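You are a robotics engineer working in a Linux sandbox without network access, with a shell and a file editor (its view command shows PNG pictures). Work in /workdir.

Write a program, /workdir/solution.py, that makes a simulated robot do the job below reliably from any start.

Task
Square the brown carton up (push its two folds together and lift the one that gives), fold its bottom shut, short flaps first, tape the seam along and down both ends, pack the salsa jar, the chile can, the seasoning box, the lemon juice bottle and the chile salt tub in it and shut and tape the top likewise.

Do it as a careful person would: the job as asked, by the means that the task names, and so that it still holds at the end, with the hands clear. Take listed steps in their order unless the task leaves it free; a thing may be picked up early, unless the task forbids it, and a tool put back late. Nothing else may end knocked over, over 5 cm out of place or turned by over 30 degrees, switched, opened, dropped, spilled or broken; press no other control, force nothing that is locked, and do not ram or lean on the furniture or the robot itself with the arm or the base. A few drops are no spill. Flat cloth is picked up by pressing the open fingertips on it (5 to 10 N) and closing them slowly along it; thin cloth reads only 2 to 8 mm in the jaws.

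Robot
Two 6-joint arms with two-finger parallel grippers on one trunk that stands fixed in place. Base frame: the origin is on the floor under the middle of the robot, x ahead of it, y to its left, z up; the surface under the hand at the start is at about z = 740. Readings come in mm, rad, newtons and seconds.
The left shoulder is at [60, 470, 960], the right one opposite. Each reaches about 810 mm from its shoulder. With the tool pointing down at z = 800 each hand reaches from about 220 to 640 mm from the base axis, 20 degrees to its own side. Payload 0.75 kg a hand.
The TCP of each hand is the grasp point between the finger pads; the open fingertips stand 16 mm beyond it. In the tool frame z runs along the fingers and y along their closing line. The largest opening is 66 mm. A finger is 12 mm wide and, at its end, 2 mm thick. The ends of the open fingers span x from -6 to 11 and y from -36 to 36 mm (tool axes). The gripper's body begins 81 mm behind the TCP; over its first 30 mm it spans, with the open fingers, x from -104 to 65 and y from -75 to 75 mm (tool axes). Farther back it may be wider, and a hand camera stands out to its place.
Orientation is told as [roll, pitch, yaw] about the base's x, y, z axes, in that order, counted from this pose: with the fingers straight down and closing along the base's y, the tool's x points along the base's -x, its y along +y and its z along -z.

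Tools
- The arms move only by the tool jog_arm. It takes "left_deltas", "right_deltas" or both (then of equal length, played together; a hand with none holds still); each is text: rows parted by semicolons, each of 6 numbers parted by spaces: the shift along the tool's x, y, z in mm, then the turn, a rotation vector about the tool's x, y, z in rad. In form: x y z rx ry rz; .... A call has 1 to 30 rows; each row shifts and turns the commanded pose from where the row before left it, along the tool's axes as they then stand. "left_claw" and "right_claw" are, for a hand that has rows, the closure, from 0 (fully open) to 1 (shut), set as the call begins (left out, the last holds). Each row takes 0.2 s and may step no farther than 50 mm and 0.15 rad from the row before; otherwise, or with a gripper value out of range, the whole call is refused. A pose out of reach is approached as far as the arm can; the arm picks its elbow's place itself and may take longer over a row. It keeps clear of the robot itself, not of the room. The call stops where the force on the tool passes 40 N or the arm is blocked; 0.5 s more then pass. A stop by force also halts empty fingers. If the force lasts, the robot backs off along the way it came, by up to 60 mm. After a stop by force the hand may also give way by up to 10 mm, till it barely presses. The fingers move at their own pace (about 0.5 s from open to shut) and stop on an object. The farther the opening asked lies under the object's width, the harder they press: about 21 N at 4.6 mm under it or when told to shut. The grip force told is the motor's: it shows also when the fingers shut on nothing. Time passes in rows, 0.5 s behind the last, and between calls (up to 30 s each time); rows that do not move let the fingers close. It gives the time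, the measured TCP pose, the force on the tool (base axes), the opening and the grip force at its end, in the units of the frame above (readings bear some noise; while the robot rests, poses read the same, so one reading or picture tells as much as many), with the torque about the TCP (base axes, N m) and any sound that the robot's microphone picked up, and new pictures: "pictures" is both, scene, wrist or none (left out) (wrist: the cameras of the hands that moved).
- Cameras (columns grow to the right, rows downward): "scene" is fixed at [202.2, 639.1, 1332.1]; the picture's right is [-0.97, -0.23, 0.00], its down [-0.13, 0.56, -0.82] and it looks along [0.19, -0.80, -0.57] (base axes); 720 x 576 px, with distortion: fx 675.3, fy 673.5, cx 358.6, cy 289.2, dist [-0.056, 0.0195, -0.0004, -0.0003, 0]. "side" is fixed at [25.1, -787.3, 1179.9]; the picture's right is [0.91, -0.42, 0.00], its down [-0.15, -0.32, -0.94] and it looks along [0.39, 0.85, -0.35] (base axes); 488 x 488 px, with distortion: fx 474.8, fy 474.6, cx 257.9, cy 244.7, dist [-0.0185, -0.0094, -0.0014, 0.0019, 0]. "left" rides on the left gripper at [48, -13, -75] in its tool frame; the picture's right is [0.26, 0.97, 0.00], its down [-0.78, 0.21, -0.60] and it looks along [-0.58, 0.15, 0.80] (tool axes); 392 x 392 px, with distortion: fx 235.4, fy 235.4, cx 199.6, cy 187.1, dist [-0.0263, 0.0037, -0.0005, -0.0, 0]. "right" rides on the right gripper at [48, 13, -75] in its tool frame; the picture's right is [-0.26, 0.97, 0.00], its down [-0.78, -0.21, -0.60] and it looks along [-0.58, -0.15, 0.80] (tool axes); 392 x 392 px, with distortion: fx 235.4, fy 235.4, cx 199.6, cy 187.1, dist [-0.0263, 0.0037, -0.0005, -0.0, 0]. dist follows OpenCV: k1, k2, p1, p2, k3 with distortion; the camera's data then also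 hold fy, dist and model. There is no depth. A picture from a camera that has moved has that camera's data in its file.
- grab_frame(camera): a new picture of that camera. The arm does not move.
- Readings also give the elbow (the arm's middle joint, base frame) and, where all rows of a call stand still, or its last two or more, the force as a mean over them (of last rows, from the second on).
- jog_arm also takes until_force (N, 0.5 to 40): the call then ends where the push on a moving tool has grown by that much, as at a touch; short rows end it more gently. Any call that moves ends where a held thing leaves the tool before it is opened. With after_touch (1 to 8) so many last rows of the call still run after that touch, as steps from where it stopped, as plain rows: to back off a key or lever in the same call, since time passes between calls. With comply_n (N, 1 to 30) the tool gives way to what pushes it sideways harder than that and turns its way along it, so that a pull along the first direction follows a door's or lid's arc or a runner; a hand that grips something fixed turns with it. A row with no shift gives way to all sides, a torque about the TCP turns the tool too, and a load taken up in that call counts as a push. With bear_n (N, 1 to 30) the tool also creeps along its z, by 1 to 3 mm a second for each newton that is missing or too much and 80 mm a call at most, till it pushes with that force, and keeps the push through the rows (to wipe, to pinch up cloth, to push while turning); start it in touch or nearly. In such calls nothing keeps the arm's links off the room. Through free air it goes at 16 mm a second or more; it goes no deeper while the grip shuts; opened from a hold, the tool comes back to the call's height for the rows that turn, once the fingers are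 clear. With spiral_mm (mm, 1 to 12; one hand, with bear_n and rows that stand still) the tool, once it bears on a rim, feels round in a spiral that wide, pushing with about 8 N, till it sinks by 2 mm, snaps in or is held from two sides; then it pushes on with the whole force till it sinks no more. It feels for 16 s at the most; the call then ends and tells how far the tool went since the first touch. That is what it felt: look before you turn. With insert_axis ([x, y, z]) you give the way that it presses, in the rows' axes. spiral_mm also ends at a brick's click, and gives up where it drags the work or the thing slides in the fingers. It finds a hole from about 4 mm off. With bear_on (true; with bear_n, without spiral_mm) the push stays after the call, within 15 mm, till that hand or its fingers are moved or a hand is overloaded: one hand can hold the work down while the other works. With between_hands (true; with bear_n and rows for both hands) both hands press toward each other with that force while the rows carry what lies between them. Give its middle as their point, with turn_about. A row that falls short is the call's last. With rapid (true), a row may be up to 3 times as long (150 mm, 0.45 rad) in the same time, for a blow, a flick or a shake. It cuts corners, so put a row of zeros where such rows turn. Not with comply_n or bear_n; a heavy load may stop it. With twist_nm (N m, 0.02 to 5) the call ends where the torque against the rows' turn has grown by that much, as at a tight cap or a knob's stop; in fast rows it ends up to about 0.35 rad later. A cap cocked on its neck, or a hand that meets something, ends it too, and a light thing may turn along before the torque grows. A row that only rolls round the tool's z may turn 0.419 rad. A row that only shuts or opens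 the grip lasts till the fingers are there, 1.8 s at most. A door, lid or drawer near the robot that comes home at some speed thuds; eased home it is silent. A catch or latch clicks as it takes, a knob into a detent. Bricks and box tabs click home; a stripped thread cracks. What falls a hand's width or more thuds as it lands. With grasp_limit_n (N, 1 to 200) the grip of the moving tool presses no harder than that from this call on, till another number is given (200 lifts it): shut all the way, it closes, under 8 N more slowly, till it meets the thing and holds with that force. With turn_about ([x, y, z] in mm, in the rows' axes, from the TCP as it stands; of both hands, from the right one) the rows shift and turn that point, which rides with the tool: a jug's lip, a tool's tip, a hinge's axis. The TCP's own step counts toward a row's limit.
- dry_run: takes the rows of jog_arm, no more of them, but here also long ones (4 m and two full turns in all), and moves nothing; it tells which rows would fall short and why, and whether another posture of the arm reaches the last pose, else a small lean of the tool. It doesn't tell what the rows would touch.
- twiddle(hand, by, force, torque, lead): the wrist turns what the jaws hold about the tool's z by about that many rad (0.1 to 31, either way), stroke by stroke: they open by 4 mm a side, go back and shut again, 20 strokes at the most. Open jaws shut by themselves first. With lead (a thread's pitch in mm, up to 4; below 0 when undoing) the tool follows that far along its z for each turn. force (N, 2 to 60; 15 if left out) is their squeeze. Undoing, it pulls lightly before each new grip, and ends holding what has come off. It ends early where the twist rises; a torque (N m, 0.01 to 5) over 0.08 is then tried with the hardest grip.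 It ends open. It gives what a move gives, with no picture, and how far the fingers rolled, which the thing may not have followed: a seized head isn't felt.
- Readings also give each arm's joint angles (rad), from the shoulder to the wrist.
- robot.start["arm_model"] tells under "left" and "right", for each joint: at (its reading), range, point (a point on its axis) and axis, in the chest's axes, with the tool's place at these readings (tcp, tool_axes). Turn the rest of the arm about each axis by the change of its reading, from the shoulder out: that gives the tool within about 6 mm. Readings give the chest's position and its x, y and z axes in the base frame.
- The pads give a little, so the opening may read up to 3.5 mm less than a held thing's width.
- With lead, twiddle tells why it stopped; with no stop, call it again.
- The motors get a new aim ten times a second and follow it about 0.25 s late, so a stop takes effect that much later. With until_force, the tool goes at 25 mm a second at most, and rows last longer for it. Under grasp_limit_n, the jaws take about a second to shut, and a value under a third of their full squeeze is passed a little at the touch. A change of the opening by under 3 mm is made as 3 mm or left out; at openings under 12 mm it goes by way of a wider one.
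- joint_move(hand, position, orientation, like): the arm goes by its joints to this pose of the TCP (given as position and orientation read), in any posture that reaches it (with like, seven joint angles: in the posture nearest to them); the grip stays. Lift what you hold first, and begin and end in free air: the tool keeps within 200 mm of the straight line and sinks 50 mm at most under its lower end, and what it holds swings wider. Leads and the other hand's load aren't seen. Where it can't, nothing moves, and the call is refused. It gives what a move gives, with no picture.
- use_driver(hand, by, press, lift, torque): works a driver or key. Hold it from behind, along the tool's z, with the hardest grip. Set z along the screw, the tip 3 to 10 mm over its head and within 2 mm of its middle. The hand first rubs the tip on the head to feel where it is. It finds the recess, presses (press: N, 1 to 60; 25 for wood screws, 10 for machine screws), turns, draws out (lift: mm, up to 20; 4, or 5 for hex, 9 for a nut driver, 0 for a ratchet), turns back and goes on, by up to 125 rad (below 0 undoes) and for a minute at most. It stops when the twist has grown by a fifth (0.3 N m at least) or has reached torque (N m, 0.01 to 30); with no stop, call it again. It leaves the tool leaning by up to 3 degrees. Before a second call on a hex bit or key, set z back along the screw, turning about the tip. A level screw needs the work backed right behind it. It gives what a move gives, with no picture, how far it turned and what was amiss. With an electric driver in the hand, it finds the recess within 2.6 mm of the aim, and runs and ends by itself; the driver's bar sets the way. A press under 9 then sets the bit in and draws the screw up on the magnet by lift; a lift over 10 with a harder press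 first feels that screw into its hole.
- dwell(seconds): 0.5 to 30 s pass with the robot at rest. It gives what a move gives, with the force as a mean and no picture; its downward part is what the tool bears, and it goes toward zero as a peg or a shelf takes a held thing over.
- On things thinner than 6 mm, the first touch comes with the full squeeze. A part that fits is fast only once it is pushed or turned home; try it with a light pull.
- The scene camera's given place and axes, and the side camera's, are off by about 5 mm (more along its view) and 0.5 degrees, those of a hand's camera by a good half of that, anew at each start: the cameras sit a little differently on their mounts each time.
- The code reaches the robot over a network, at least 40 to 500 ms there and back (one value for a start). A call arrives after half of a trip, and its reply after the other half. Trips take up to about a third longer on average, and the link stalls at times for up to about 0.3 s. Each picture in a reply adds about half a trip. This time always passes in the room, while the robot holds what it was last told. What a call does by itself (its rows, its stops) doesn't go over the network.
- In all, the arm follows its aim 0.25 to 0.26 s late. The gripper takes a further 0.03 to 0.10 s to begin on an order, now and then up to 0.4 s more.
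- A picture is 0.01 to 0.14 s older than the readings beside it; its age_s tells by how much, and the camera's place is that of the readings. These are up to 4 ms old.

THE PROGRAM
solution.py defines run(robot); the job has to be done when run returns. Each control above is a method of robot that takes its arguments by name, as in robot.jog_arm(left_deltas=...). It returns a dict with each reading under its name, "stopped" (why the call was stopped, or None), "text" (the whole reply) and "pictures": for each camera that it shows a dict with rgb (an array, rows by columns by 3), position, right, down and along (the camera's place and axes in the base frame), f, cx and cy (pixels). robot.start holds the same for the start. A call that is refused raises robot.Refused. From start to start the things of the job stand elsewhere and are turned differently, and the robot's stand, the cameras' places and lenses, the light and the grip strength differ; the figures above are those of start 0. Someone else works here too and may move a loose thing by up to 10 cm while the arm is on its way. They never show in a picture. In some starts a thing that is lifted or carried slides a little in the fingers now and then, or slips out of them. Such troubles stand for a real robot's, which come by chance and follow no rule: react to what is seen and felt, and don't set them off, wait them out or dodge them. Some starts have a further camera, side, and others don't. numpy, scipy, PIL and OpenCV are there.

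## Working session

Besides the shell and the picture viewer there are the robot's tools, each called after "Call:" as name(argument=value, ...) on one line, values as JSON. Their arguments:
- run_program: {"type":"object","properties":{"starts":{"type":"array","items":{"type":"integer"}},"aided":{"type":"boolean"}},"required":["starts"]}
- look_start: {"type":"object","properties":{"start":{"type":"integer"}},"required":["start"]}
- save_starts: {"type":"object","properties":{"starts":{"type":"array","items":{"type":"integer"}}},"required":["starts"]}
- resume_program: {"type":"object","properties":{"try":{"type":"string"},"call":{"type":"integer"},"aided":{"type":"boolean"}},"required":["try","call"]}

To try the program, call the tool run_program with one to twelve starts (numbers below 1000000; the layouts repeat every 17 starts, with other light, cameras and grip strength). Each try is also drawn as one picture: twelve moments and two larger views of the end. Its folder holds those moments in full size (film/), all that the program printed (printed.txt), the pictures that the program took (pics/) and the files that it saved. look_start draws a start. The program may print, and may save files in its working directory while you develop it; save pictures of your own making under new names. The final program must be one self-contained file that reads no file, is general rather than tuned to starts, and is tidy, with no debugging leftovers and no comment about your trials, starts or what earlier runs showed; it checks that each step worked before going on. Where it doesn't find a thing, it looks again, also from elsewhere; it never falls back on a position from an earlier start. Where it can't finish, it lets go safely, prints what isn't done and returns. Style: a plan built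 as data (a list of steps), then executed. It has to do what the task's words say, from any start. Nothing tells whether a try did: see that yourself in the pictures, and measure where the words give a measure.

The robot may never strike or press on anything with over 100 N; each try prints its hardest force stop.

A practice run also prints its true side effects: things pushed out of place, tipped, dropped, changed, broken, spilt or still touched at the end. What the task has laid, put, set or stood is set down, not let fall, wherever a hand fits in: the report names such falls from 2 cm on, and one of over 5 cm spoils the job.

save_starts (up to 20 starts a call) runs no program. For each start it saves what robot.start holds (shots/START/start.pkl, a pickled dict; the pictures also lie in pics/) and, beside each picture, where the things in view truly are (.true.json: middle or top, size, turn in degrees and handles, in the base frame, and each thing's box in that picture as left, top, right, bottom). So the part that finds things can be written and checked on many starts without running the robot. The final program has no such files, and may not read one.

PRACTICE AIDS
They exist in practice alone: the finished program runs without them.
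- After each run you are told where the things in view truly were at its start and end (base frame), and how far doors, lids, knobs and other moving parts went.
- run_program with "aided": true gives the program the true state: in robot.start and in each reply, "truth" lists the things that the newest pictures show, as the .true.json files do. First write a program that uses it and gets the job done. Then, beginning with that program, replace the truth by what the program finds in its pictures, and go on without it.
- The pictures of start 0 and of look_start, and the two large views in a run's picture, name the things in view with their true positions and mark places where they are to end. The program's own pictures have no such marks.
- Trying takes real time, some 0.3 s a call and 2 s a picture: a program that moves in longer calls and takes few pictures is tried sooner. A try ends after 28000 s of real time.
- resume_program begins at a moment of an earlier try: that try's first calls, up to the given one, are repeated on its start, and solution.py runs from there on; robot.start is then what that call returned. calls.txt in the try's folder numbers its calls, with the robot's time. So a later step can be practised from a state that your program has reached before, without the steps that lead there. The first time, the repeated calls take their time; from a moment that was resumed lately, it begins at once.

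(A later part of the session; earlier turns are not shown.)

```bash
cd /workdir; ls; ls dev; ls runs | tail -15; ls runs/065_start7 runs/065_start7/pics | head -80; cat solution.py; cat runs/065_start7/printed.txt
```

```text
dev
pics
runs
shots
solution.py
start0
__pycache__
base.py
cam.py
crop.py
exp_gunpick.py
exp_longs.py
exp_shorts.py
fake.py
geo.py
layouts.py
mont.py
prep.py
rep.py
051_start7
052_start7
053_start7
054_start7
055_start7
056_start7
057_start7
058_start7
059_start7
060_start7
061_start7
062_start7
063_start7
064_start7
065_start7
runs/065_start7:
a.pkl
a.png
b.pkl
b.png
c.pkl
c.png
calls.txt
d.pkl
d.png
e.pkl
e.png
f.pkl
f.png
film
film.png
g.pkl
g.png
hist.pkl
o1.pkl
o1.png
o2.pkl
o2.png
o3.pkl
o3.png
pics
printed.txt
replies.pkl
solution.py
t1.pkl
t1.png
t2.pkl
t2.png
t3.pkl
t3.png

runs/065_start7/pics:
420_scene.json
420_scene.png
421_scene.json
421_scene.png
423_scene.json
423_scene.png
425_scene.json
425_scene.png
427_scene.json
427_scene.png
429_scene.json
429_scene.png
431_scene.json
431_scene.png
433_scene.json
433_scene.png
435_scene.json
435_scene.png
437_scene.json
437_scene.png
439_scene.json
439_scene.png
441_scene.json
441_scene.png
443_scene.json
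443_scene.png
445_scene.json
445_scene.png
447_scene.json
447_scene.png
import sys; sys.path.insert(0,'/workdir/dev')
from prep import *
def run(robot):
    b=Dev(robot); h='right'; T=Taper(b); u=T.u
    def by(du,dz,name,turn=0):
        p,R=b.cmd[h]; r=p+R@T.G[0]; W=rv(T.v*rad(turn)); r=b.to(h,r+du*u+dz*UP+W@(p-r),W@R,step=4,turn=0.04)
        print([l for l in r['text'].split('\n') if 'heard' in l],end=' '); T.st(name)
    by(14,3,'a'); by(12,0,'b'); by(8,-6,'c'); by(2,-12,'d'); by(-2,-14,'e'); by(-4,-14,'f'); by(0,-14,'g')
    by(0,0,'t1',-8); by(0,0,'t2',-8); by(0,0,'t3',-8)
    by(15,0,'o1'); by(20,0,'o2'); by(25,10,'o3')
[] a roller 174,-3,897 n -23 M 318,-11 (-84.0, 90)  FB=90 BB=90 d -1,4,3 F 3,1,1 g 22.8 [] 673.0
[] b roller 186,-6,894 n -23 M 318,-11 (-84.0, 90)  FB=90 BB=90 d -2,5,6 F 7,4,1 g 22.5 [] 675.2
[] c roller 194,-8,885 n -23 M 318,-11 (-84.0, 90)  FB=90 BB=90 d -3,5,9 F 11,4,2 g 22.5 [] 677.6
['heard: snap'] d roller 195,-10,874 n -23 M 318,-11 (-84.0, 90)  FB=90 BB=90 d -3,4,8 F 11,4,1 g 22.5 [] 680.0
[] e roller 195,-9,860 n -23 M 318,-11 (-84.0, 90)  FB=90 BB=90 d -3,6,9 F 12,3,2 g 22.5 [] 682.4
[] f roller 190,-9,848 n -23 M 318,-11 (-84.0, 90)  FB=90 BB=90 d -3,7,7 F 10,1,0 g 22.5 [] 684.8
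[] g roller 187,-10,834 n -24 M 318,-11 (-84.0, 90)  FB=90 BB=90 d -2,7,8 F 9,3,1 g 22.5 [] 687.2
[] t1 roller 194,-6,841 n -15 M 318,-11 (-84.0, 90)  FB=90 BB=90 d 1,7,8 F -8,-4,-10 g 22.5 [] 690.6
[] t2 roller 198,2,850 n -7 M 318,-11 (-84.0, 90)  FB=90 BB=90 d 0,6,7 F -8,-7,-11 g 22.5 [] 694.1
[] t3 roller 190,2,857 n -1 M 318,-11 (-84.0, 90)  FB=90 BB=90 d 0,6,7 F -8,-9,-11 g 22.1 [] 697.5
[] o1 roller 196,2,850 n -2 M 318,-11 (-84.0, 90)  FB=90 BB=90 d -2,2,13 F 11,11,4 g 21.7 [] 699.9
[] o2 roller 214,-1,851 n -3 M 318,-11 (-84.0, 90)  FB=90 BB=90 d -2,2,13 F 11,11,2 g 21.7 [] 702.6
[] o3 roller 236,1,864 n -3 M 318,-11 (-84.0, 90)  FB=90 BB=90 d -4,0,10 F 10,9,1 g 21.7 [] 705.6
```

```bash
cd /workdir; cat dev/base.py
```

```text
import numpy as np, json, os, sys, time, pickle
from scipy.spatial.transform import Rotation as Rot
np.set_printoptions(precision=2, suppress=True, linewidth=200)
R0 = np.diag([-1.0, 1.0, -1.0])
def rpy2R(o): return Rot.from_euler('xyz', o).as_matrix() @ R0
def R2rpy(R): return Rot.from_matrix(R @ R0).as_euler('xyz')
def rv(v): return Rot.from_rotvec(v).as_matrix()
def logR(R): return Rot.from_matrix(R).as_rotvec()
def unit(v): v=np.asarray(v,float); return v/np.linalg.norm(v)
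def frame(z, y=None, x=None):
    z=unit(z)
    if y is not None:
        y=np.asarray(y,float); y=unit(y-z*(y@z)); x=np.cross(y,z)
    else:
        x=np.asarray(x,float); x=unit(x-z*(x@z)); y=np.cross(z,x)
    return np.column_stack([x,y,z])
def pose(r,h): return np.array(r[h+'_position'],float), rpy2R(r[h+'_orientation'])
def rows_between(p0,R0_,p1,R1,step=40,turn=0.12,n=None):
    w=logR(R0_.T@R1)
    if n is None: n=max(1,int(np.ceil(max(np.linalg.norm(p1-p0)/step,np.linalg.norm(w)/turn))))
    rows=[];R=R0_
    for i in range(n):
        rows.append(np.r_[R.T@((p1-p0)/n), w/n]); R=R@rv(w/n)
    return rows
def txt(rows): return '; '.join(' '.join('%.4f'%v for v in r) for r in rows)

class Kin:
    """product of exponentials from arm_model"""
    def __init__(s, m, chest):
        idx=[0,1,3,4,5,6]
        s.q0=np.array(m['at'])[idx]; s.lim=np.array(m['range'])[idx]
        s.pt=np.array(m['point'])[idx]+chest; s.ax=np.array([unit(a) for a in np.array(m['axis'])[idx]])
        s.p0=np.array(m['tcp'])+chest
        u,_,vt=np.linalg.svd(np.array(m['tool_axes']).T); s.R0=u@vt
    def chain(s,q):
        R=np.eye(3); t=np.zeros(3); pts=[]; axs=[]
        for i in range(6):
            pts.append(R@s.pt[i]+t); axs.append(R@s.ax[i])
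            Ri=rv(s.ax[i]*(q[i]-s.q0[i]))
            t=R@(s.pt[i]-Ri@s.pt[i])+t; R=R@Ri
        return R@s.p0+t, R@s.R0, np.array(pts), np.array(axs)
    def fk(s,q): return s.chain(q)[:2]
    def jac(s,q):
        p,R,pts,axs=s.chain(q)
        return np.vstack([np.cross(axs,p-pts).T,axs.T])
    def ik(s,p,R,q,iters=60):
        q=np.array(q,float); W=np.array([1,1,1,200,200,200.])
        for _ in range(iters):
            pc,Rc,pts,axs=s.chain(q)
            e=np.r_[p-pc,logR(R@Rc.T)]*W
            if np.linalg.norm(e)<0.05: break
            J=np.vstack([np.cross(axs,pc-pts).T,axs.T])*W[:,None]
            dq=J.T@np.linalg.solve(J@J.T+25*np.eye(6),e)
            dq*=min(1,0.3/np.abs(dq).max())
            q=np.clip(q+dq,s.lim[:,0],s.lim[:,1])
        return q,np.linalg.norm(e)
def q6(r,h): return np.array(r[h+'_joint angles'])[[0,1,3,4,5,6]]
def q7(q): return [float(v) for v in np.insert(q,2,0.0)]

class Bot:
    def __init__(s,robot):
        s.robot=robot; s.r=robot.start; s.log=[]
        s.cmd={h:pose(s.r,h) for h in('left','right')}
        s.npic=0; s.mem={}; s.hist={}; s.truth=s.r.get('truth')
        if s.r.get('time_s',0)>0:
            import glob
            key=(s.r['time_s'],tuple(s.r['right_position']),tuple(s.r['left_position']))
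            near=lambda k: abs(k[0]-key[0])<0.8 and np.abs(np.r_[k[1],k[2]]-np.r_[key[1],key[2]]).max()<1.0
            for f in sorted(glob.glob('/workdir/runs/*/hist.pkl'))[::-1]:
                try: H=pickle.load(open(f,'rb'))
                except Exception: continue
                ks=[k for k in H if near(k)]
                if ks: s.cmd,s.mem=pickle.loads(H[ks[0]]); break
            else: print('no saved state')
    def save(s):
        key=(s.r['time_s'],tuple(s.r['right_position']),tuple(s.r['left_position']))
        if (type(s.robot).__name__=='Fake'): return
        s.hist[key]=pickle.dumps((s.cmd,s.mem)); pickle.dump(s.hist,open('hist.pkl','wb'))
        s.log.append({k:v for k,v in s.r.items() if k not in('pictures','text')}); pickle.dump(s.log,open('replies.pkl','wb'))
    def pose(s,h): return pose(s.r,h)
    def force(s,h): return np.array(s.r.get(h+'_mean force',s.r[h+'_wrist_force']))
    def jog(s,paths,claw={},**kw):
        """paths: hand -> list of (p,R) row poses"""
        n=max(len(v) for v in paths.values())
        for i0 in range(0,n,30):
            args=dict(kw); new={}
            m=min(30,n-i0)
            for h,pl in paths.items():
                p,R=s.cmd[h]; rows=[]
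                for i in range(i0,i0+m):
                    p1,R1=pl[min(i,len(pl)-1)]
                    rows.append(np.r_[R.T@(p1-p),logR(R.T@R1)]); p,R=p1,R1
                args[h+'_deltas']=txt(rows); new[h]=(p,R)
                if h in claw: args[h+'_claw']=claw[h]
            s.r=s.robot.jog_arm(**args)
            s.cmd.update(new)
            if s.r['stopped']:
                print('  STOP',s.r['stopped'])
                for h in paths: s.cmd[h]=s.pose(h)
                s.save()
                if 'until_force' not in kw and not s.mem.get('lax'): raise SystemError('stop')
                break
            s.save()
        return s.r
    def line(s,a,b,step=40,turn=0.12,n=None):
        (p0,Ra),(p1,Rb)=a,b; p1=np.array(p1,float)
        w=logR(Ra.T@Rb)
        if n is None: n=max(1,int(np.ceil(max(np.linalg.norm(p1-p0)/step,np.linalg.norm(w)/turn))))
        return [(p0+(p1-p0)*k/n,Ra@rv(w*k/n)) for k in range(1,n+1)]
    def go(s,tg,claw={},step=40,turn=0.12,**kw):
        tg={h:(np.array(p,float),R if R is not None else s.cmd[h][1]) for h,(p,R) in tg.items()}
        n=max(len(s.line(s.cmd[h],tg[h],step,turn)) for h in tg)
        return s.jog({h:s.line(s.cmd[h],tg[h],n=n) for h in tg},claw,**kw)
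    def to(s,h,p,R=None,claw=None,**kw):
        return s.go({h:(p,R)},{h:claw} if claw is not None else {},**kw)
    def by(s,h,d,claw=None,**kw):
        return s.to(h,s.cmd[h][0]+np.array(d,float),None,claw,**kw)
    def claw(s,h,c,**kw): return s.jog({h:[s.cmd[h]]*2},{h:c},**kw)
    def settle(s,h,p,R=None,tol=1.5,n=4):
        p=np.array(p,float)
        for i in range(n):
            pm,Rm=s.pose(h); e=p-pm
            w=logR(R@Rm.T) if R is not None else np.zeros(3)
            if np.linalg.norm(e)<tol and np.linalg.norm(w)<0.015: break
            pc,Rc=s.cmd[h]; s.to(h,pc+e,rv(w)@Rc)
    def show(s,tag=''):
        o=f"{tag} t={s.r['time_s']}"
        for h in('left','right'):
            o+=f" | {h[0]} p={s.pose(h)[0].round(0)} d={(s.cmd[h][0]-s.pose(h)[0]).round(0)} F={s.force(h).round(0)} g={s.r[h+'_finger_gap']}"
        print(o)
    def pic(s,cam,name=None):
        r=s.robot.grab_frame(camera=cam); pic=r['pictures'][cam]
        s.truth=r.get('truth')
        if name and not (type(s.robot).__name__=='Fake'):
            from PIL import Image
            Image.fromarray(pic['rgb']).save(name+'.png')
            pickle.dump(dict(pic=pic,r={k:v for k,v in s.r.items() if k!='pictures'},truth=r.get('truth'),cmd=dict(s.cmd)),open(name+'.pkl','wb'))
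        return pic
def thing(truth,name):
    for t in truth or []:
        if t['name']==name: return t
def brief(truth):
    o=''
    for t in truth or []:
        n=t['name'].replace('brown carton','').strip() or 'carton'
        if 'now' in t: o+=f" {''.join(w[0] for w in n.split()).upper()}={t['now']:.0f}"
        elif n in('carton','red tape gun'): o+=f" {n}{np.array(t['centre']).astype(int)} yaw{t['yaw']:.0f} tilt{t['tilt']}"
    return o
CAMR={'left':np.array([[0.26,0.97,0.0],[-0.78,0.21,-0.60],[-0.58,0.15,0.80]]).T,'right':np.array([[-0.26,0.97,0.0],[-0.78,-0.21,-0.60],[-0.58,-0.15,0.80]]).T}
CAMP={'left':np.array([48,-13,-75.]),'right':np.array([48,13,-75.])}

def gun_pose(truth):
    from scipy.optimize import least_squares
    g=thing(truth,'red tape gun'); c=np.array(g['centre']); d=np.array(g['handles'][0])-c
    hg=np.array([-93.8,-16.9,0]); best=None
    def f(w):
        R=rv(w); x=R[:,0]; hx=np.hypot(x[0],x[1])
        dy=(np.degrees(np.arctan2(x[1],x[0]))-g['yaw']+180)%360-180
        return np.r_[R@hg-d, 2*(np.degrees(np.arccos(np.clip(R[2,2],-1,1)))-g['tilt']), dy*hx*(hx>0.3)]
    rng=np.random.default_rng(0); sols=[]
    for k in range(12):
        r=least_squares(f,Rot.random(random_state=rng).as_rotvec()); sols.append((r.cost,rv(r.x)))
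    sols.sort(key=lambda a:a[0])
    return c,sols
ROLLER=np.array([141.5,-50.5,0])
def gun_in_tool(b,h='right',prior=None):
    c,sols=gun_pose(b.truth); p,R=b.pose(h)
    good=[S for cost,S in sols if cost<sols[0][0]+4]
    Rg=max(good,key=lambda S:(R.T@S)[1,1] if prior is None else np.trace(prior.T@R.T@S))
    return R.T@(c+Rg@ROLLER-p), R.T@Rg
def gunR(n_deg,travel):
    """gun rotation: plane vertical, travel dir horizontal; n = direction of 'down' in gun frame"""
    t=unit(travel); d=np.array([0,0,-1.]); n=np.radians(n_deg)
    x=d*np.cos(n)+t*np.sin(n); y=d*np.sin(n)-t*np.cos(n)
    return np.column_stack([x,y,np.cross(x,y)])
def tool_for(G,roller,Rg):
    R=Rg@G[1].T; return np.array(roller,float)-R@G[0],R
def look(h,target,campos,up=(0,0,1)):
    """tool pose so the hand camera at campos looks at target; picture 'up' (tool +x side) roughly along up"""
    z=unit(np.array(target,float)-campos); d=-np.array(up,float); d=unit(d-z*(d@z)); Rc=np.column_stack([np.cross(d,z),d,z])
    u,_,vt=np.linalg.svd(CAMR[h]); R=Rc@(u@vt).T
    return np.array(campos,float)-R@CAMP[h],R

def tipat(tip,R,off=(0,0,16)):
    return np.array(tip,float)-R@np.array(off,float),R
def rad(d): return np.radians(d)
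UP=np.array([0,0,1.])
def hdir(deg): return np.array([np.cos(rad(deg)),np.sin(rad(deg)),0.])
def wall(t):
    for n,f in (('left wall',lambda a:a),('right wall',lambda a:a),('back wall',lambda a:180-a)):
        w=thing(t,'brown carton '+n)
        if w: return f(w['now'])
def status(b,n,save=False,cam='scene'):
    b.pic(cam,n if save else None); t=b.truth; c=thing(t,'brown carton')
    fl=''.join(f" {''.join(w[0] for w in x['name'].split()[2:4]).upper()}={x['now']:.0f}" for x in t if 'flap' in x['name'] and abs(x['now'])>2)
    b.show(f"{n} {c and [int(v) for v in c['centre']]} yaw{c and c['yaw']} tilt{c and c['tilt']} a={wall(t)}{fl}")
```

```bash
cd /workdir; cat dev/geo.py; cat dev/prep.py; cat dev/crop.py dev/mont.py
```

```text
from base import *
def boxpts(lo,hi,d=8):
    g=[np.linspace(a,b,max(2,int(np.ceil((b-a)/d))+1)) for a,b in zip(lo,hi)]
    P=np.stack(np.meshgrid(*g,indexing='ij'),-1).reshape(-1,3)
    return P[((P<=np.array(lo)+1e-6)|(P>=np.array(hi)-1e-6)).any(1)]
def hand_points(gap,side):
    """tool frame; returns dict part->points"""
    F=[]
    for t in np.arange(0,86,6.):
        w=min(6+22*t/58,28); yi=gap/2+min(t,60)*0.1; yo=gap/2+2+min(t,60)*0.42
        for s in(-1,1):
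            for x in np.linspace(-w,w,3):
                F+= [(x,s*yi,16-t),(x,s*yo,16-t)]
    cy=-13 if side=='left' else 13
    return dict(finger=np.array(F),rail=boxpts((-22,-75,-92),(22,75,-69)),cam=boxpts((44,cy-10,-89),(65,cy+10,-66)),
        mount=boxpts((-112,-33,-129),(-22,33,-89)),body=boxpts((-35,-32,-230),(35,32,-92),14))
GROC={'salsa jar':(28,76),'chile can':(27,60),'lemon juice bottle':(21,84),'chile salt tub':(21.5,82),'seasoning box':(42,78)}
def sd_cyl(P,c,r,top): 
    a=np.hypot(P[:,0]-c[0],P[:,1]-c[1])-r; z=P[:,2]-top
    return np.where((a>0)&(z>0),np.hypot(a,z),np.maximum(a,z))
def sd_box(P,c,yaw,sx,sy,top):
    u=hdir(yaw); v=np.cross(UP,u); d=P-np.r_[c[:2],0]
    q=np.stack([abs(d@u)-sx/2,abs(d@v)-sy/2,P[:,2]-top],1)
def obstacles(T,skip=()):
    O={'table':lambda P:P[:,2]-740,'platform':lambda P:sd_box(P,np.array([-135,0]),0,600,1200,833)}
    for n,t in T.items():
        if n in skip: continue
        if n=='seasoning box': O[n]=lambda P,t=t:sd_box(P,np.array(t['centre']),t['yaw'],76,34,818)
        elif n in GROC: O[n]=lambda P,t=t,n=n:sd_cyl(P,t['centre'],GROC[n][0],740+GROC[n][1])
        elif n=='red tape gun':
            c=np.array(t['centre']); u=hdir(t['yaw']); v=np.cross(UP,u)
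            O['roll']=lambda P,c=c,u=u,v=v:sd_cyl(P,c+36*u+8.5*v,54,798)
            O['handle']=lambda P,c=c,u=u,v=v,t=t:sd_box(P,c-89*u-17*v,t['yaw'],128,20,784)
            O['nose']=lambda P,c=c,u=u,v=v,t=t:sd_box(P,c+115*u-35*v,t['yaw'],80,60,795)
    return O
def clearance(h,p,R,gap,O,thr=6):
    out=[]
    for part,P in hand_points(gap,h).items():
        W=p+P@R.T
        for n,f in O.items():
            if part=='finger' and n=='table': continue
            d=f(W).min()
            if d<thr: out.append((n,part,round(float(d))))
    return out
class Dev(Bot):
    def __init__(s,robot):
        super().__init__(robot); s.mem.setdefault('T',{}); s.mem.setdefault('skip',[]); s.note(s.r.get('truth'))
        st=robot.start
        if 'arm_model' in st: s.mem['kin']={h:Kin(st['arm_model'][h],np.array(st['chest position'])) for h in('left','right')}
        s.kin=s.mem.get('kin')
    def note(s,truth):
        for t in truth or []: s.mem['T'][t['name']]=t
    def pic(s,cam,name=None):
        p=super().pic(cam,name); s.note(s.truth); return p
    def T(s,n): return s.mem['T'].get(n)
    def jog(s,paths,claw={},**kw):
        O=obstacles(s.mem['T'],s.mem['skip'])
        for h,pl in paths.items():
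            gap=66*(1-claw[h]) if h in claw else s.r[h+'_finger_gap']; worst={}
            for p,R in pl[::-2]:
                for n,part,d in clearance(h,p,R,gap,O,0): worst[n,part]=min(d,worst.get((n,part),9))
            if worst: print('  COLL',h,worst)
            if s.kin:
                q,e=s.follow(h,pl)
                if e>3:
                    print('  IK',h,round(e),q)
                    if not (type(s.robot).__name__=='Fake'): raise SystemError('ik')
        return super().jog(paths,claw,**kw)
    def iks(s,h,p,R):
        K=s.kin[h]; out=[]; q0=q6(s.r,h)
        for f in (0,1.4,-1.4):
            for w in (1.2,0.4,-0.6):
                for ro in (-2.2,0,2.2):
                    q,e=K.ik(np.array(p,float),R,[q0[0],0.5,1.4,f,w,ro],40)
                    if e<1 and not any(abs(q-o).max()<0.05 for o in out): out.append(q)
        return out
    def follow(s,h,pl,q=None):
        q=q6(s.r,h) if q is None else q; worst=0
        for p,R in pl: q,e=s.kin[h].ik(p,R,q,15); worst=max(worst,e)
        return q,worst
    def route(s,h,p,R,step=45,turn=0.14):
        """straight line; rolls the long way round if the short way hits a limit"""
        p0,Ra=s.cmd[h]; p=np.array(p,float)
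        ax=np.cross(Ra[:,2],R[:,2]); ang=np.arctan2(np.linalg.norm(ax),Ra[:,2]@R[:,2]); sw=unit(ax)*ang if ang>1e-6 else np.zeros(3)
        ro=logR((rv(sw)@Ra).T@R)[2]; best=None
        for r in (ro,ro-np.sign(ro)*2*np.pi):
            n=max(1,int(np.ceil(max(np.linalg.norm(p-p0)/step,np.hypot(ang,r)/turn))))
            pl=[(p0+(p-p0)*k/n,rv(sw*k/n)@Ra@rv([0,0,r*k/n])) for k in range(1,n+1)]
            e=s.follow(h,pl)[1]
            if e<2: return pl
            if best is None or e<best[0]: best=(e,pl)
        return best[1]
    def fly(s,tg,claw={},**kw):
        return s.jog({h:s.route(h,*t) for h,t in tg.items()},claw,**kw)
    def hop(s,h,p,R,q=None):
        if q is None: q=min(s.iks(h,p,R),key=lambda q:abs(q-q6(s.r,h)).sum())
        s.r=s.robot.joint_move(hand=h,position=[float(x) for x in p],orientation=[float(x) for x in R2rpy(R)],like=q7(q))
        s.cmd[h]=(np.array(p,float),R); s.save()
    def score(s,h,q,pl):
        K=s.kin[h]; m=9
        for p,R in pl:
            q,e=K.ik(p,R,q,30)
            if e>2: return -e
            m=min(m,(q-K.lim[:,0]).min(),(K.lim[:,1]-q).min(),abs(q[4])*1.5)
        return m
    def enter(s,h,pl,claw=None):
        """go to pl[0] in a posture from which pl can be followed"""
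        pl=[pl[0]]+sum([s.line(a,b_,25,0.12) for a,b_ in zip(pl,pl[1:])],[])
        r=s.route(h,*pl[0]); q,e=s.follow(h,r)
        if e<2 and s.score(h,q,pl)>0.25 and s.score(h,q6(s.r,h),r)>0.15:
            return s.jog({h:r},{} if claw is None else {h:claw})
        Q=s.iks(h,*pl[0]); sc=[s.score(h,q,pl) for q in Q]
        q=Q[int(np.argmax([min(x,0.5)-0.01*abs(q-q6(s.r,h)).sum() for x,q in zip(sc,Q)]))]
        print('  hop',h,q,np.round(sc,2)); s.hop(h,*pl[0],q)
        if claw is not None: s.claw(h,claw)
from geo import *
SH={'left':np.array([60,470,0.]),'right':np.array([60,-470,0.])}
DOWN=frame(-UP,x=(-1,0,0))
def park(b,h,name,spot,lean):
    b.mem['skip']=list(GROC)
    for k in range(2):
        t=b.T(name); c=np.array(t['centre']); top=t['foot_top_z'][1]
        def R(at):
            d=unit((at-SH[h])*[1,1,0]); 
            if name=='seasoning box' and at is c: d=hdir(t['yaw']); d*=np.sign(d@(at-SH[h]))
            return frame(d*np.sin(rad(lean))-UP*np.cos(rad(lean)),x=-d)
        g=np.r_[c[:2],top-(18 if 'lemon' not in name else 36)]; Rg=R(c)
        b.fly({h:(np.r_[g[:2],880],Rg)},{h:0}); b.to(h,g+50*UP); b.settle(h,g+50*UP,Rg,tol=2,n=1)
        b.pic(h)
        if np.linalg.norm(b.T(name)['centre']-c)<3: break
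    b.by(h,(0,0,-50),step=15); b.claw(h,1); z0=b.pose(h)[0][2]
    b.by(h,(0,0,195)); s=np.array([*spot,0.])
    b.fly({h:(np.r_[spot,z0+195],R(s))}); b.by(h,(0,0,-105),step=12); b.claw(h,0); b.by(h,(0,0,80))
def clear7(b):
    b.pic('scene'); b.pic('side')
    park(b,'left','salsa jar',(60,240),0)
    park(b,'left','seasoning box',(20,140),0)
    park(b,'left','chile can',(90,60),20)
    b.fly({'left':((330,280,980),DOWN)})
    park(b,'right','chile salt tub',(50,-220),15)
    park(b,'right','lemon juice bottle',(60,-110),20)
    b.fly({'right':((330,-200,980),DOWN)})
def carton(b):
    c=b.T('brown carton'); C=np.array(c['centre']); C[2]=740; u=hdir(c['yaw']); return C,u,np.cross(UP,u)
def side_R(u,v,s,psi,lean):
    """hand on side s (+1 right, -1 left) pointing at the short wall; wrist offset psi from up toward far"""
    o=UP*np.cos(rad(psi))+v*np.sin(rad(psi))
    return frame(-s*u*np.sin(rad(lean))-o*np.cos(rad(lean)),x=-o)
def roll_over(b,M,M2,u,v,psi0,dpsi,st,lift=50,lean=65,sq=12,claw=0.2,u2=None):
    S={'left':-1,'right':1}
    def at(M,psi,d,u=u,v=v): return {h:tipat(M+s*u*(109+d),side_R(u,v,s,psi,lean),(6,0,16)) for h,s in S.items()}
    
    for h in S: b.enter(h,[t[h] for t in(at(M+130*UP,psi0,55),at(M,psi0,0),at(M+lift*UP,psi0,0),at(M2+lift*UP,psi0+dpsi/2,0),at(M2+lift*UP,psi0+dpsi,0),at(M2,psi0+dpsi,0))],claw)
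    b.go(at(M,psi0,25),step=15)
    for h,t in at(M,psi0,15).items(): b.settle(h,*t,tol=2,n=2)
    off={h:b.cmd[h][0]-at(M,psi0,15)[h][0] for h in S}
    def go(t,**k): b.go({h:(p+off[h],R) for h,(p,R) in t.items()},**k)
    go(at(M,psi0,-sq),step=4); st('squeeze',True)
    top=max(M[2],M2[2])+lift
    go(at(np.r_[M[:2],top],psi0,-sq),step=10); st('lifted',True)
    for k in range(1,7):
        P=M+(M2-M)*k/6; go(at(np.r_[P[:2],top],psi0+dpsi*k/6,-sq),turn=0.08,step=10)
        if k%3==0: st(f'turn{k}',True)
    go(at(M2-6*UP,psi0+dpsi,-sq),step=6); st('down',True)
    go(at(M2-6*UP,psi0+dpsi,35),step=6); st('open',True)
def stand_up(b,h,M2,u2,st,gam=25,p0=22,roll=1):
    C,u,v=carton(b); s=1 if h=='right' else -1
    bw=b.T('brown carton back wall'); P=np.array(bw['centre'])-93*v
    def R(phi,u):
        v=np.cross(UP,u); f=v*np.cos(rad(phi))-UP*np.sin(rad(phi)); n=UP*np.cos(rad(phi))+v*np.sin(rad(phi))
        return frame(f*np.cos(rad(gam))-s*u*np.sin(rad(gam)),y=roll*n)
    R0_=R(p0,u); v2=np.cross(UP,u2); P2=M2+93*UP+72*v2
    top=np.r_[P2[:2],1025]; A=P+90*v+90*UP; B=(A+top)/2; B[2]=1025
    path=[tipat(P-70*R0_[:,2]+40*UP,R0_),tipat(P-60*R0_[:,2],R0_),tipat(P,R0_),tipat(A,R0_),tipat(B,R(55,u2)),tipat(top,R(90,u2)),tipat(P2,R(90,u2))]
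    b.enter(h,path,0); b.to(h,*path[1]); b.to(h,*path[2],step=15); b.settle(h,*path[2],tol=3,n=2); st('at',True)
    b.claw(h,1); st('pinched',True)
    for k in(3,4,5): b.to(h,*path[k],step=15,turn=0.08); st(f'p{k}',True)
    b.to(h,*path[6],step=8); st('down',True)
S={'left':-1,'right':1}
def standing(b):
    g=lambda n:np.array(b.T('brown carton'+n)['centre'])
    M=(g('')+g(' back wall'))/2; M[2]=0; u=hdir(b.T('brown carton')['yaw']); u=u*np.sign(-u[1]); return M,u,np.cross(UP,u)
def brief(b,n,save=False,cam='scene'):
    b.pic(cam,n if save else None); t=b.truth; c=thing(t,'brown carton')
    fl=''.join(f" {''.join(w[0] for w in x['name'].split()[2:4]).upper()}={x['now']:.0f}" for x in sorted(t,key=lambda x:x['name']) if 'flap' in x['name'] and abs(x['now'])>2)
    o=f"{n} {c and [int(v) for v in c['centre']]} y{c and int(c['yaw'])} t{c and c['tilt']} a={wall(t)}{fl} t={b.r['time_s']:.0f}"
    f=lambda a:','.join(str(int(round(x))) for x in a)
    for h in b.mem.get('watch',S): o+=f" |{h[0]} {f(b.pose(h)[0])} d{f(b.cmd[h][0]-b.pose(h)[0])} F{f(b.force(h))} g{b.r[h+'_finger_gap']:.0f}"
    print(o)
def gun_true(b,h='right'):
    g=thing(b.truth,'red tape gun') or b.T('red tape gun'); c=np.array(g['centre']); d=np.array(g['handles'][0])-c
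    z=-b.pose(h)[1][:,0]; e=unit(-d); z=unit(z-e*(z@e)); f=np.cross(z,e); a=np.arctan2(16.9,93.8)
    x=e*np.cos(a)-f*np.sin(a); Rg=np.column_stack([x,np.cross(z,x),z]); return c+Rg@ROLLER,Rg
class Taper:
    def __init__(s,b,h='right'):
        s.b=b; s.h=h; b.pic('scene'); s.M,s.u,s.v=standing(b); s.meas()
    def meas(s):
        r,Rg=gun_true(s.b); p,R=s.b.pose(s.h); s.G=(R.T@(r-p),R.T@Rg)
    def at(s,u,z,n,v=0): return tool_for(s.G,s.M+u*s.u+v*s.v+z*UP,gunR(n,s.u))
    def st(s,n,save=True,side=False):
        b=s.b; b.pic('scene',n if save else None); r,Rg=gun_true(b); M,u,v=standing(b); d=r-M; t=b.truth; c=thing(t,'brown carton')
        fl=''.join(f" {''.join(w[0] for w in x['name'].split()[2:4]).upper()}={x['now']:.0f}" for x in t if 'flap' in x['name'] and abs(x['now'])>5 and ('front' in x['name'] or 'back' in x['name']))
        f=lambda a:','.join(str(int(round(x))) for x in a)
        print(n,'roller',f([d@u,d@v,d[2]]),'n',int(np.degrees(np.arctan2(-Rg[2,1],-Rg[2,0]))),'M',f(M[:2]),c and (c['yaw'],c['tilt']),fl,'d',f(b.cmd[s.h][0]-b.pose(s.h)[0]),'F',f(b.force(s.h)),'g',b.r[s.h+'_finger_gap'],[x['name'] for x in t if 'tape' in x['name'] and 'gun' not in x['name']],b.r['time_s'])
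        if side: b.pic('side',n+'_s')
    def fix(s,u,z,n,k=2):
        for i in range(k):
            s.b.pic('scene'); r,Rg=gun_true(s.b); s.b.by(s.h,s.M+u*s.u+z*UP-r)
        s.off=s.b.cmd[s.h][0]-s.at(u,z,n)[0]
    def go(s,u,z,n,v=0,**k):
        p,R=s.at(u,z,n,v); r=s.b.to(s.h,p+s.off,R,**k)
        if 'sound' in r['text'] or 'heard' in r['text']: print('   ',[l for l in r['text'].split('\n') if 'sound' in l or 'heard' in l])
"""crop.py RUN x0 y0 x1 y1 cols name...  -> /tmp/m.png"""
import sys,glob
from PIL import Image,ImageDraw
d=glob.glob(f'/workdir/runs/{sys.argv[1]}_*')[0]; box=tuple(map(int,sys.argv[2:6])); c=int(sys.argv[6]); N=sys.argv[7:]
w=1200//c if c>1 else 800; h=int(w*(box[3]-box[1])/(box[2]-box[0]))
M=Image.new('RGB',(w*c,h*((len(N)+c-1)//c)))
for i,n in enumerate(N):
    m=Image.open(f'{d}/{n}.png').crop(box).resize((w,h),Image.LANCZOS); ImageDraw.Draw(m).text((3,3),n,fill=(0,255,255)); M.paste(m,(w*(i%c),h*(i//c)))
M.save('/tmp/m.png')
import sys,glob
from PIL import Image,ImageDraw
# usage: mont.py out cols size files...
out,cols,size=sys.argv[1],int(sys.argv[2]),int(sys.argv[3]); fs=sys.argv[4:]
ims=[Image.open(f).convert('RGB') for f in fs]
ims=[i.resize((size,int(i.size[1]*size/i.size[0])),Image.LANCZOS) for i in ims]
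H=max(i.size[1] for i in ims)
M=Image.new('RGB',(cols*size,H*((len(ims)+cols-1)//cols)))
for k,(i,f) in enumerate(zip(ims,fs)):
    ImageDraw.Draw(i).text((3,3),f.split('/')[-1][:-4],fill=(0,255,255))
    M.paste(i,((k%cols)*size,(k//cols)*H))
M.save(out)
```

```bash
cd /workdir; python3 dev/crop.py 065 150 100 600 450 3 a c d e g t3 o1 o2 o3
```

```text
(no output)
```

View /tmp/m.png

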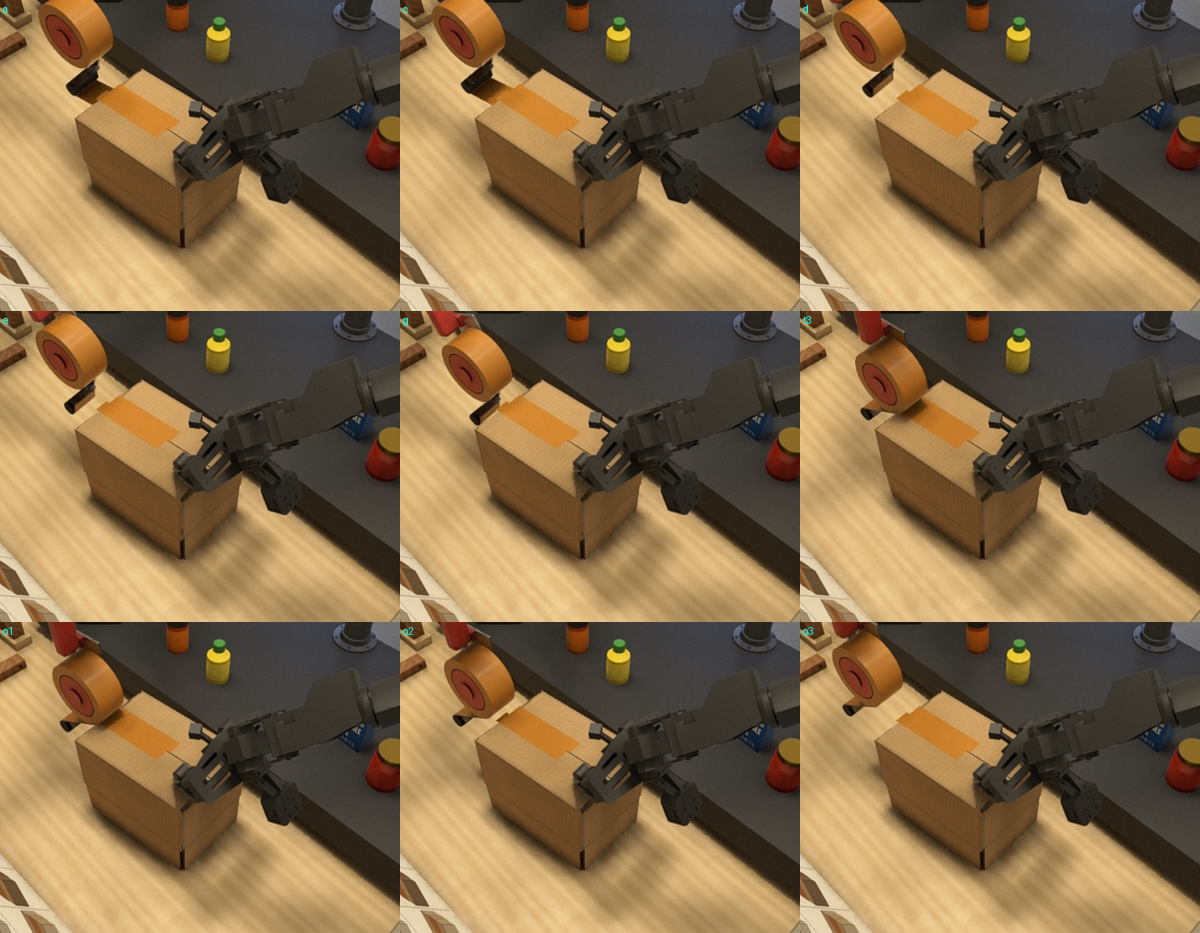

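```bash
cd /workdir; python3 dev/crop.py 065 190 150 370 290 3 b c d e o2 o3; cat runs/065_start7/calls.txt | tail -45 | cut -c1-150; ls runs/065_start7/film
```

```text
339 649.4 s grab_frame
340 651.3 s jog_arm
341 651.6 s grab_frame
342 653.3 s jog_arm
343 653.7 s grab_frame
344 656.3 s jog_arm
345 656.7 s grab_frame
346 659.1 s jog_arm
347 659.5 s grab_frame
348 660.2 s grab_frame
349 662.6 s jog_arm
350 663.0 s grab_frame
351 663.8 s grab_frame
352 664.2 s grab_frame
353 667.4 s jog_arm
354 667.7 s grab_frame
355 670.3 s jog_arm
356 670.6 s grab_frame
357 671.2 s grab_frame
358 673.0 s jog_arm
359 673.4 s grab_frame
360 675.2 s jog_arm
361 675.7 s grab_frame
362 677.6 s jog_arm
363 677.9 s grab_frame
364 680.0 s jog_arm
365 680.4 s grab_frame
366 682.4 s jog_arm
367 682.8 s grab_frame
368 684.8 s jog_arm
369 685.2 s grab_frame
370 687.2 s jog_arm
371 687.5 s grab_frame
372 690.6 s jog_arm
373 691.1 s grab_frame
374 694.1 s jog_arm
375 694.5 s grab_frame
376 697.5 s jog_arm
377 697.9 s grab_frame
378 699.9 s jog_arm
379 700.4 s grab_frame
380 702.6 s jog_arm
381 703.0 s grab_frame
382 705.6 s jog_arm
383 706.0 s grab_frame
00_663s.png
01_671s.png
02_673s.png
03_676s.png
04_680s.png
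05_683s.png
06_688s.png
07_691s.png
08_698s.png
09_700s.png
10_706s.png
11_706s.png
```

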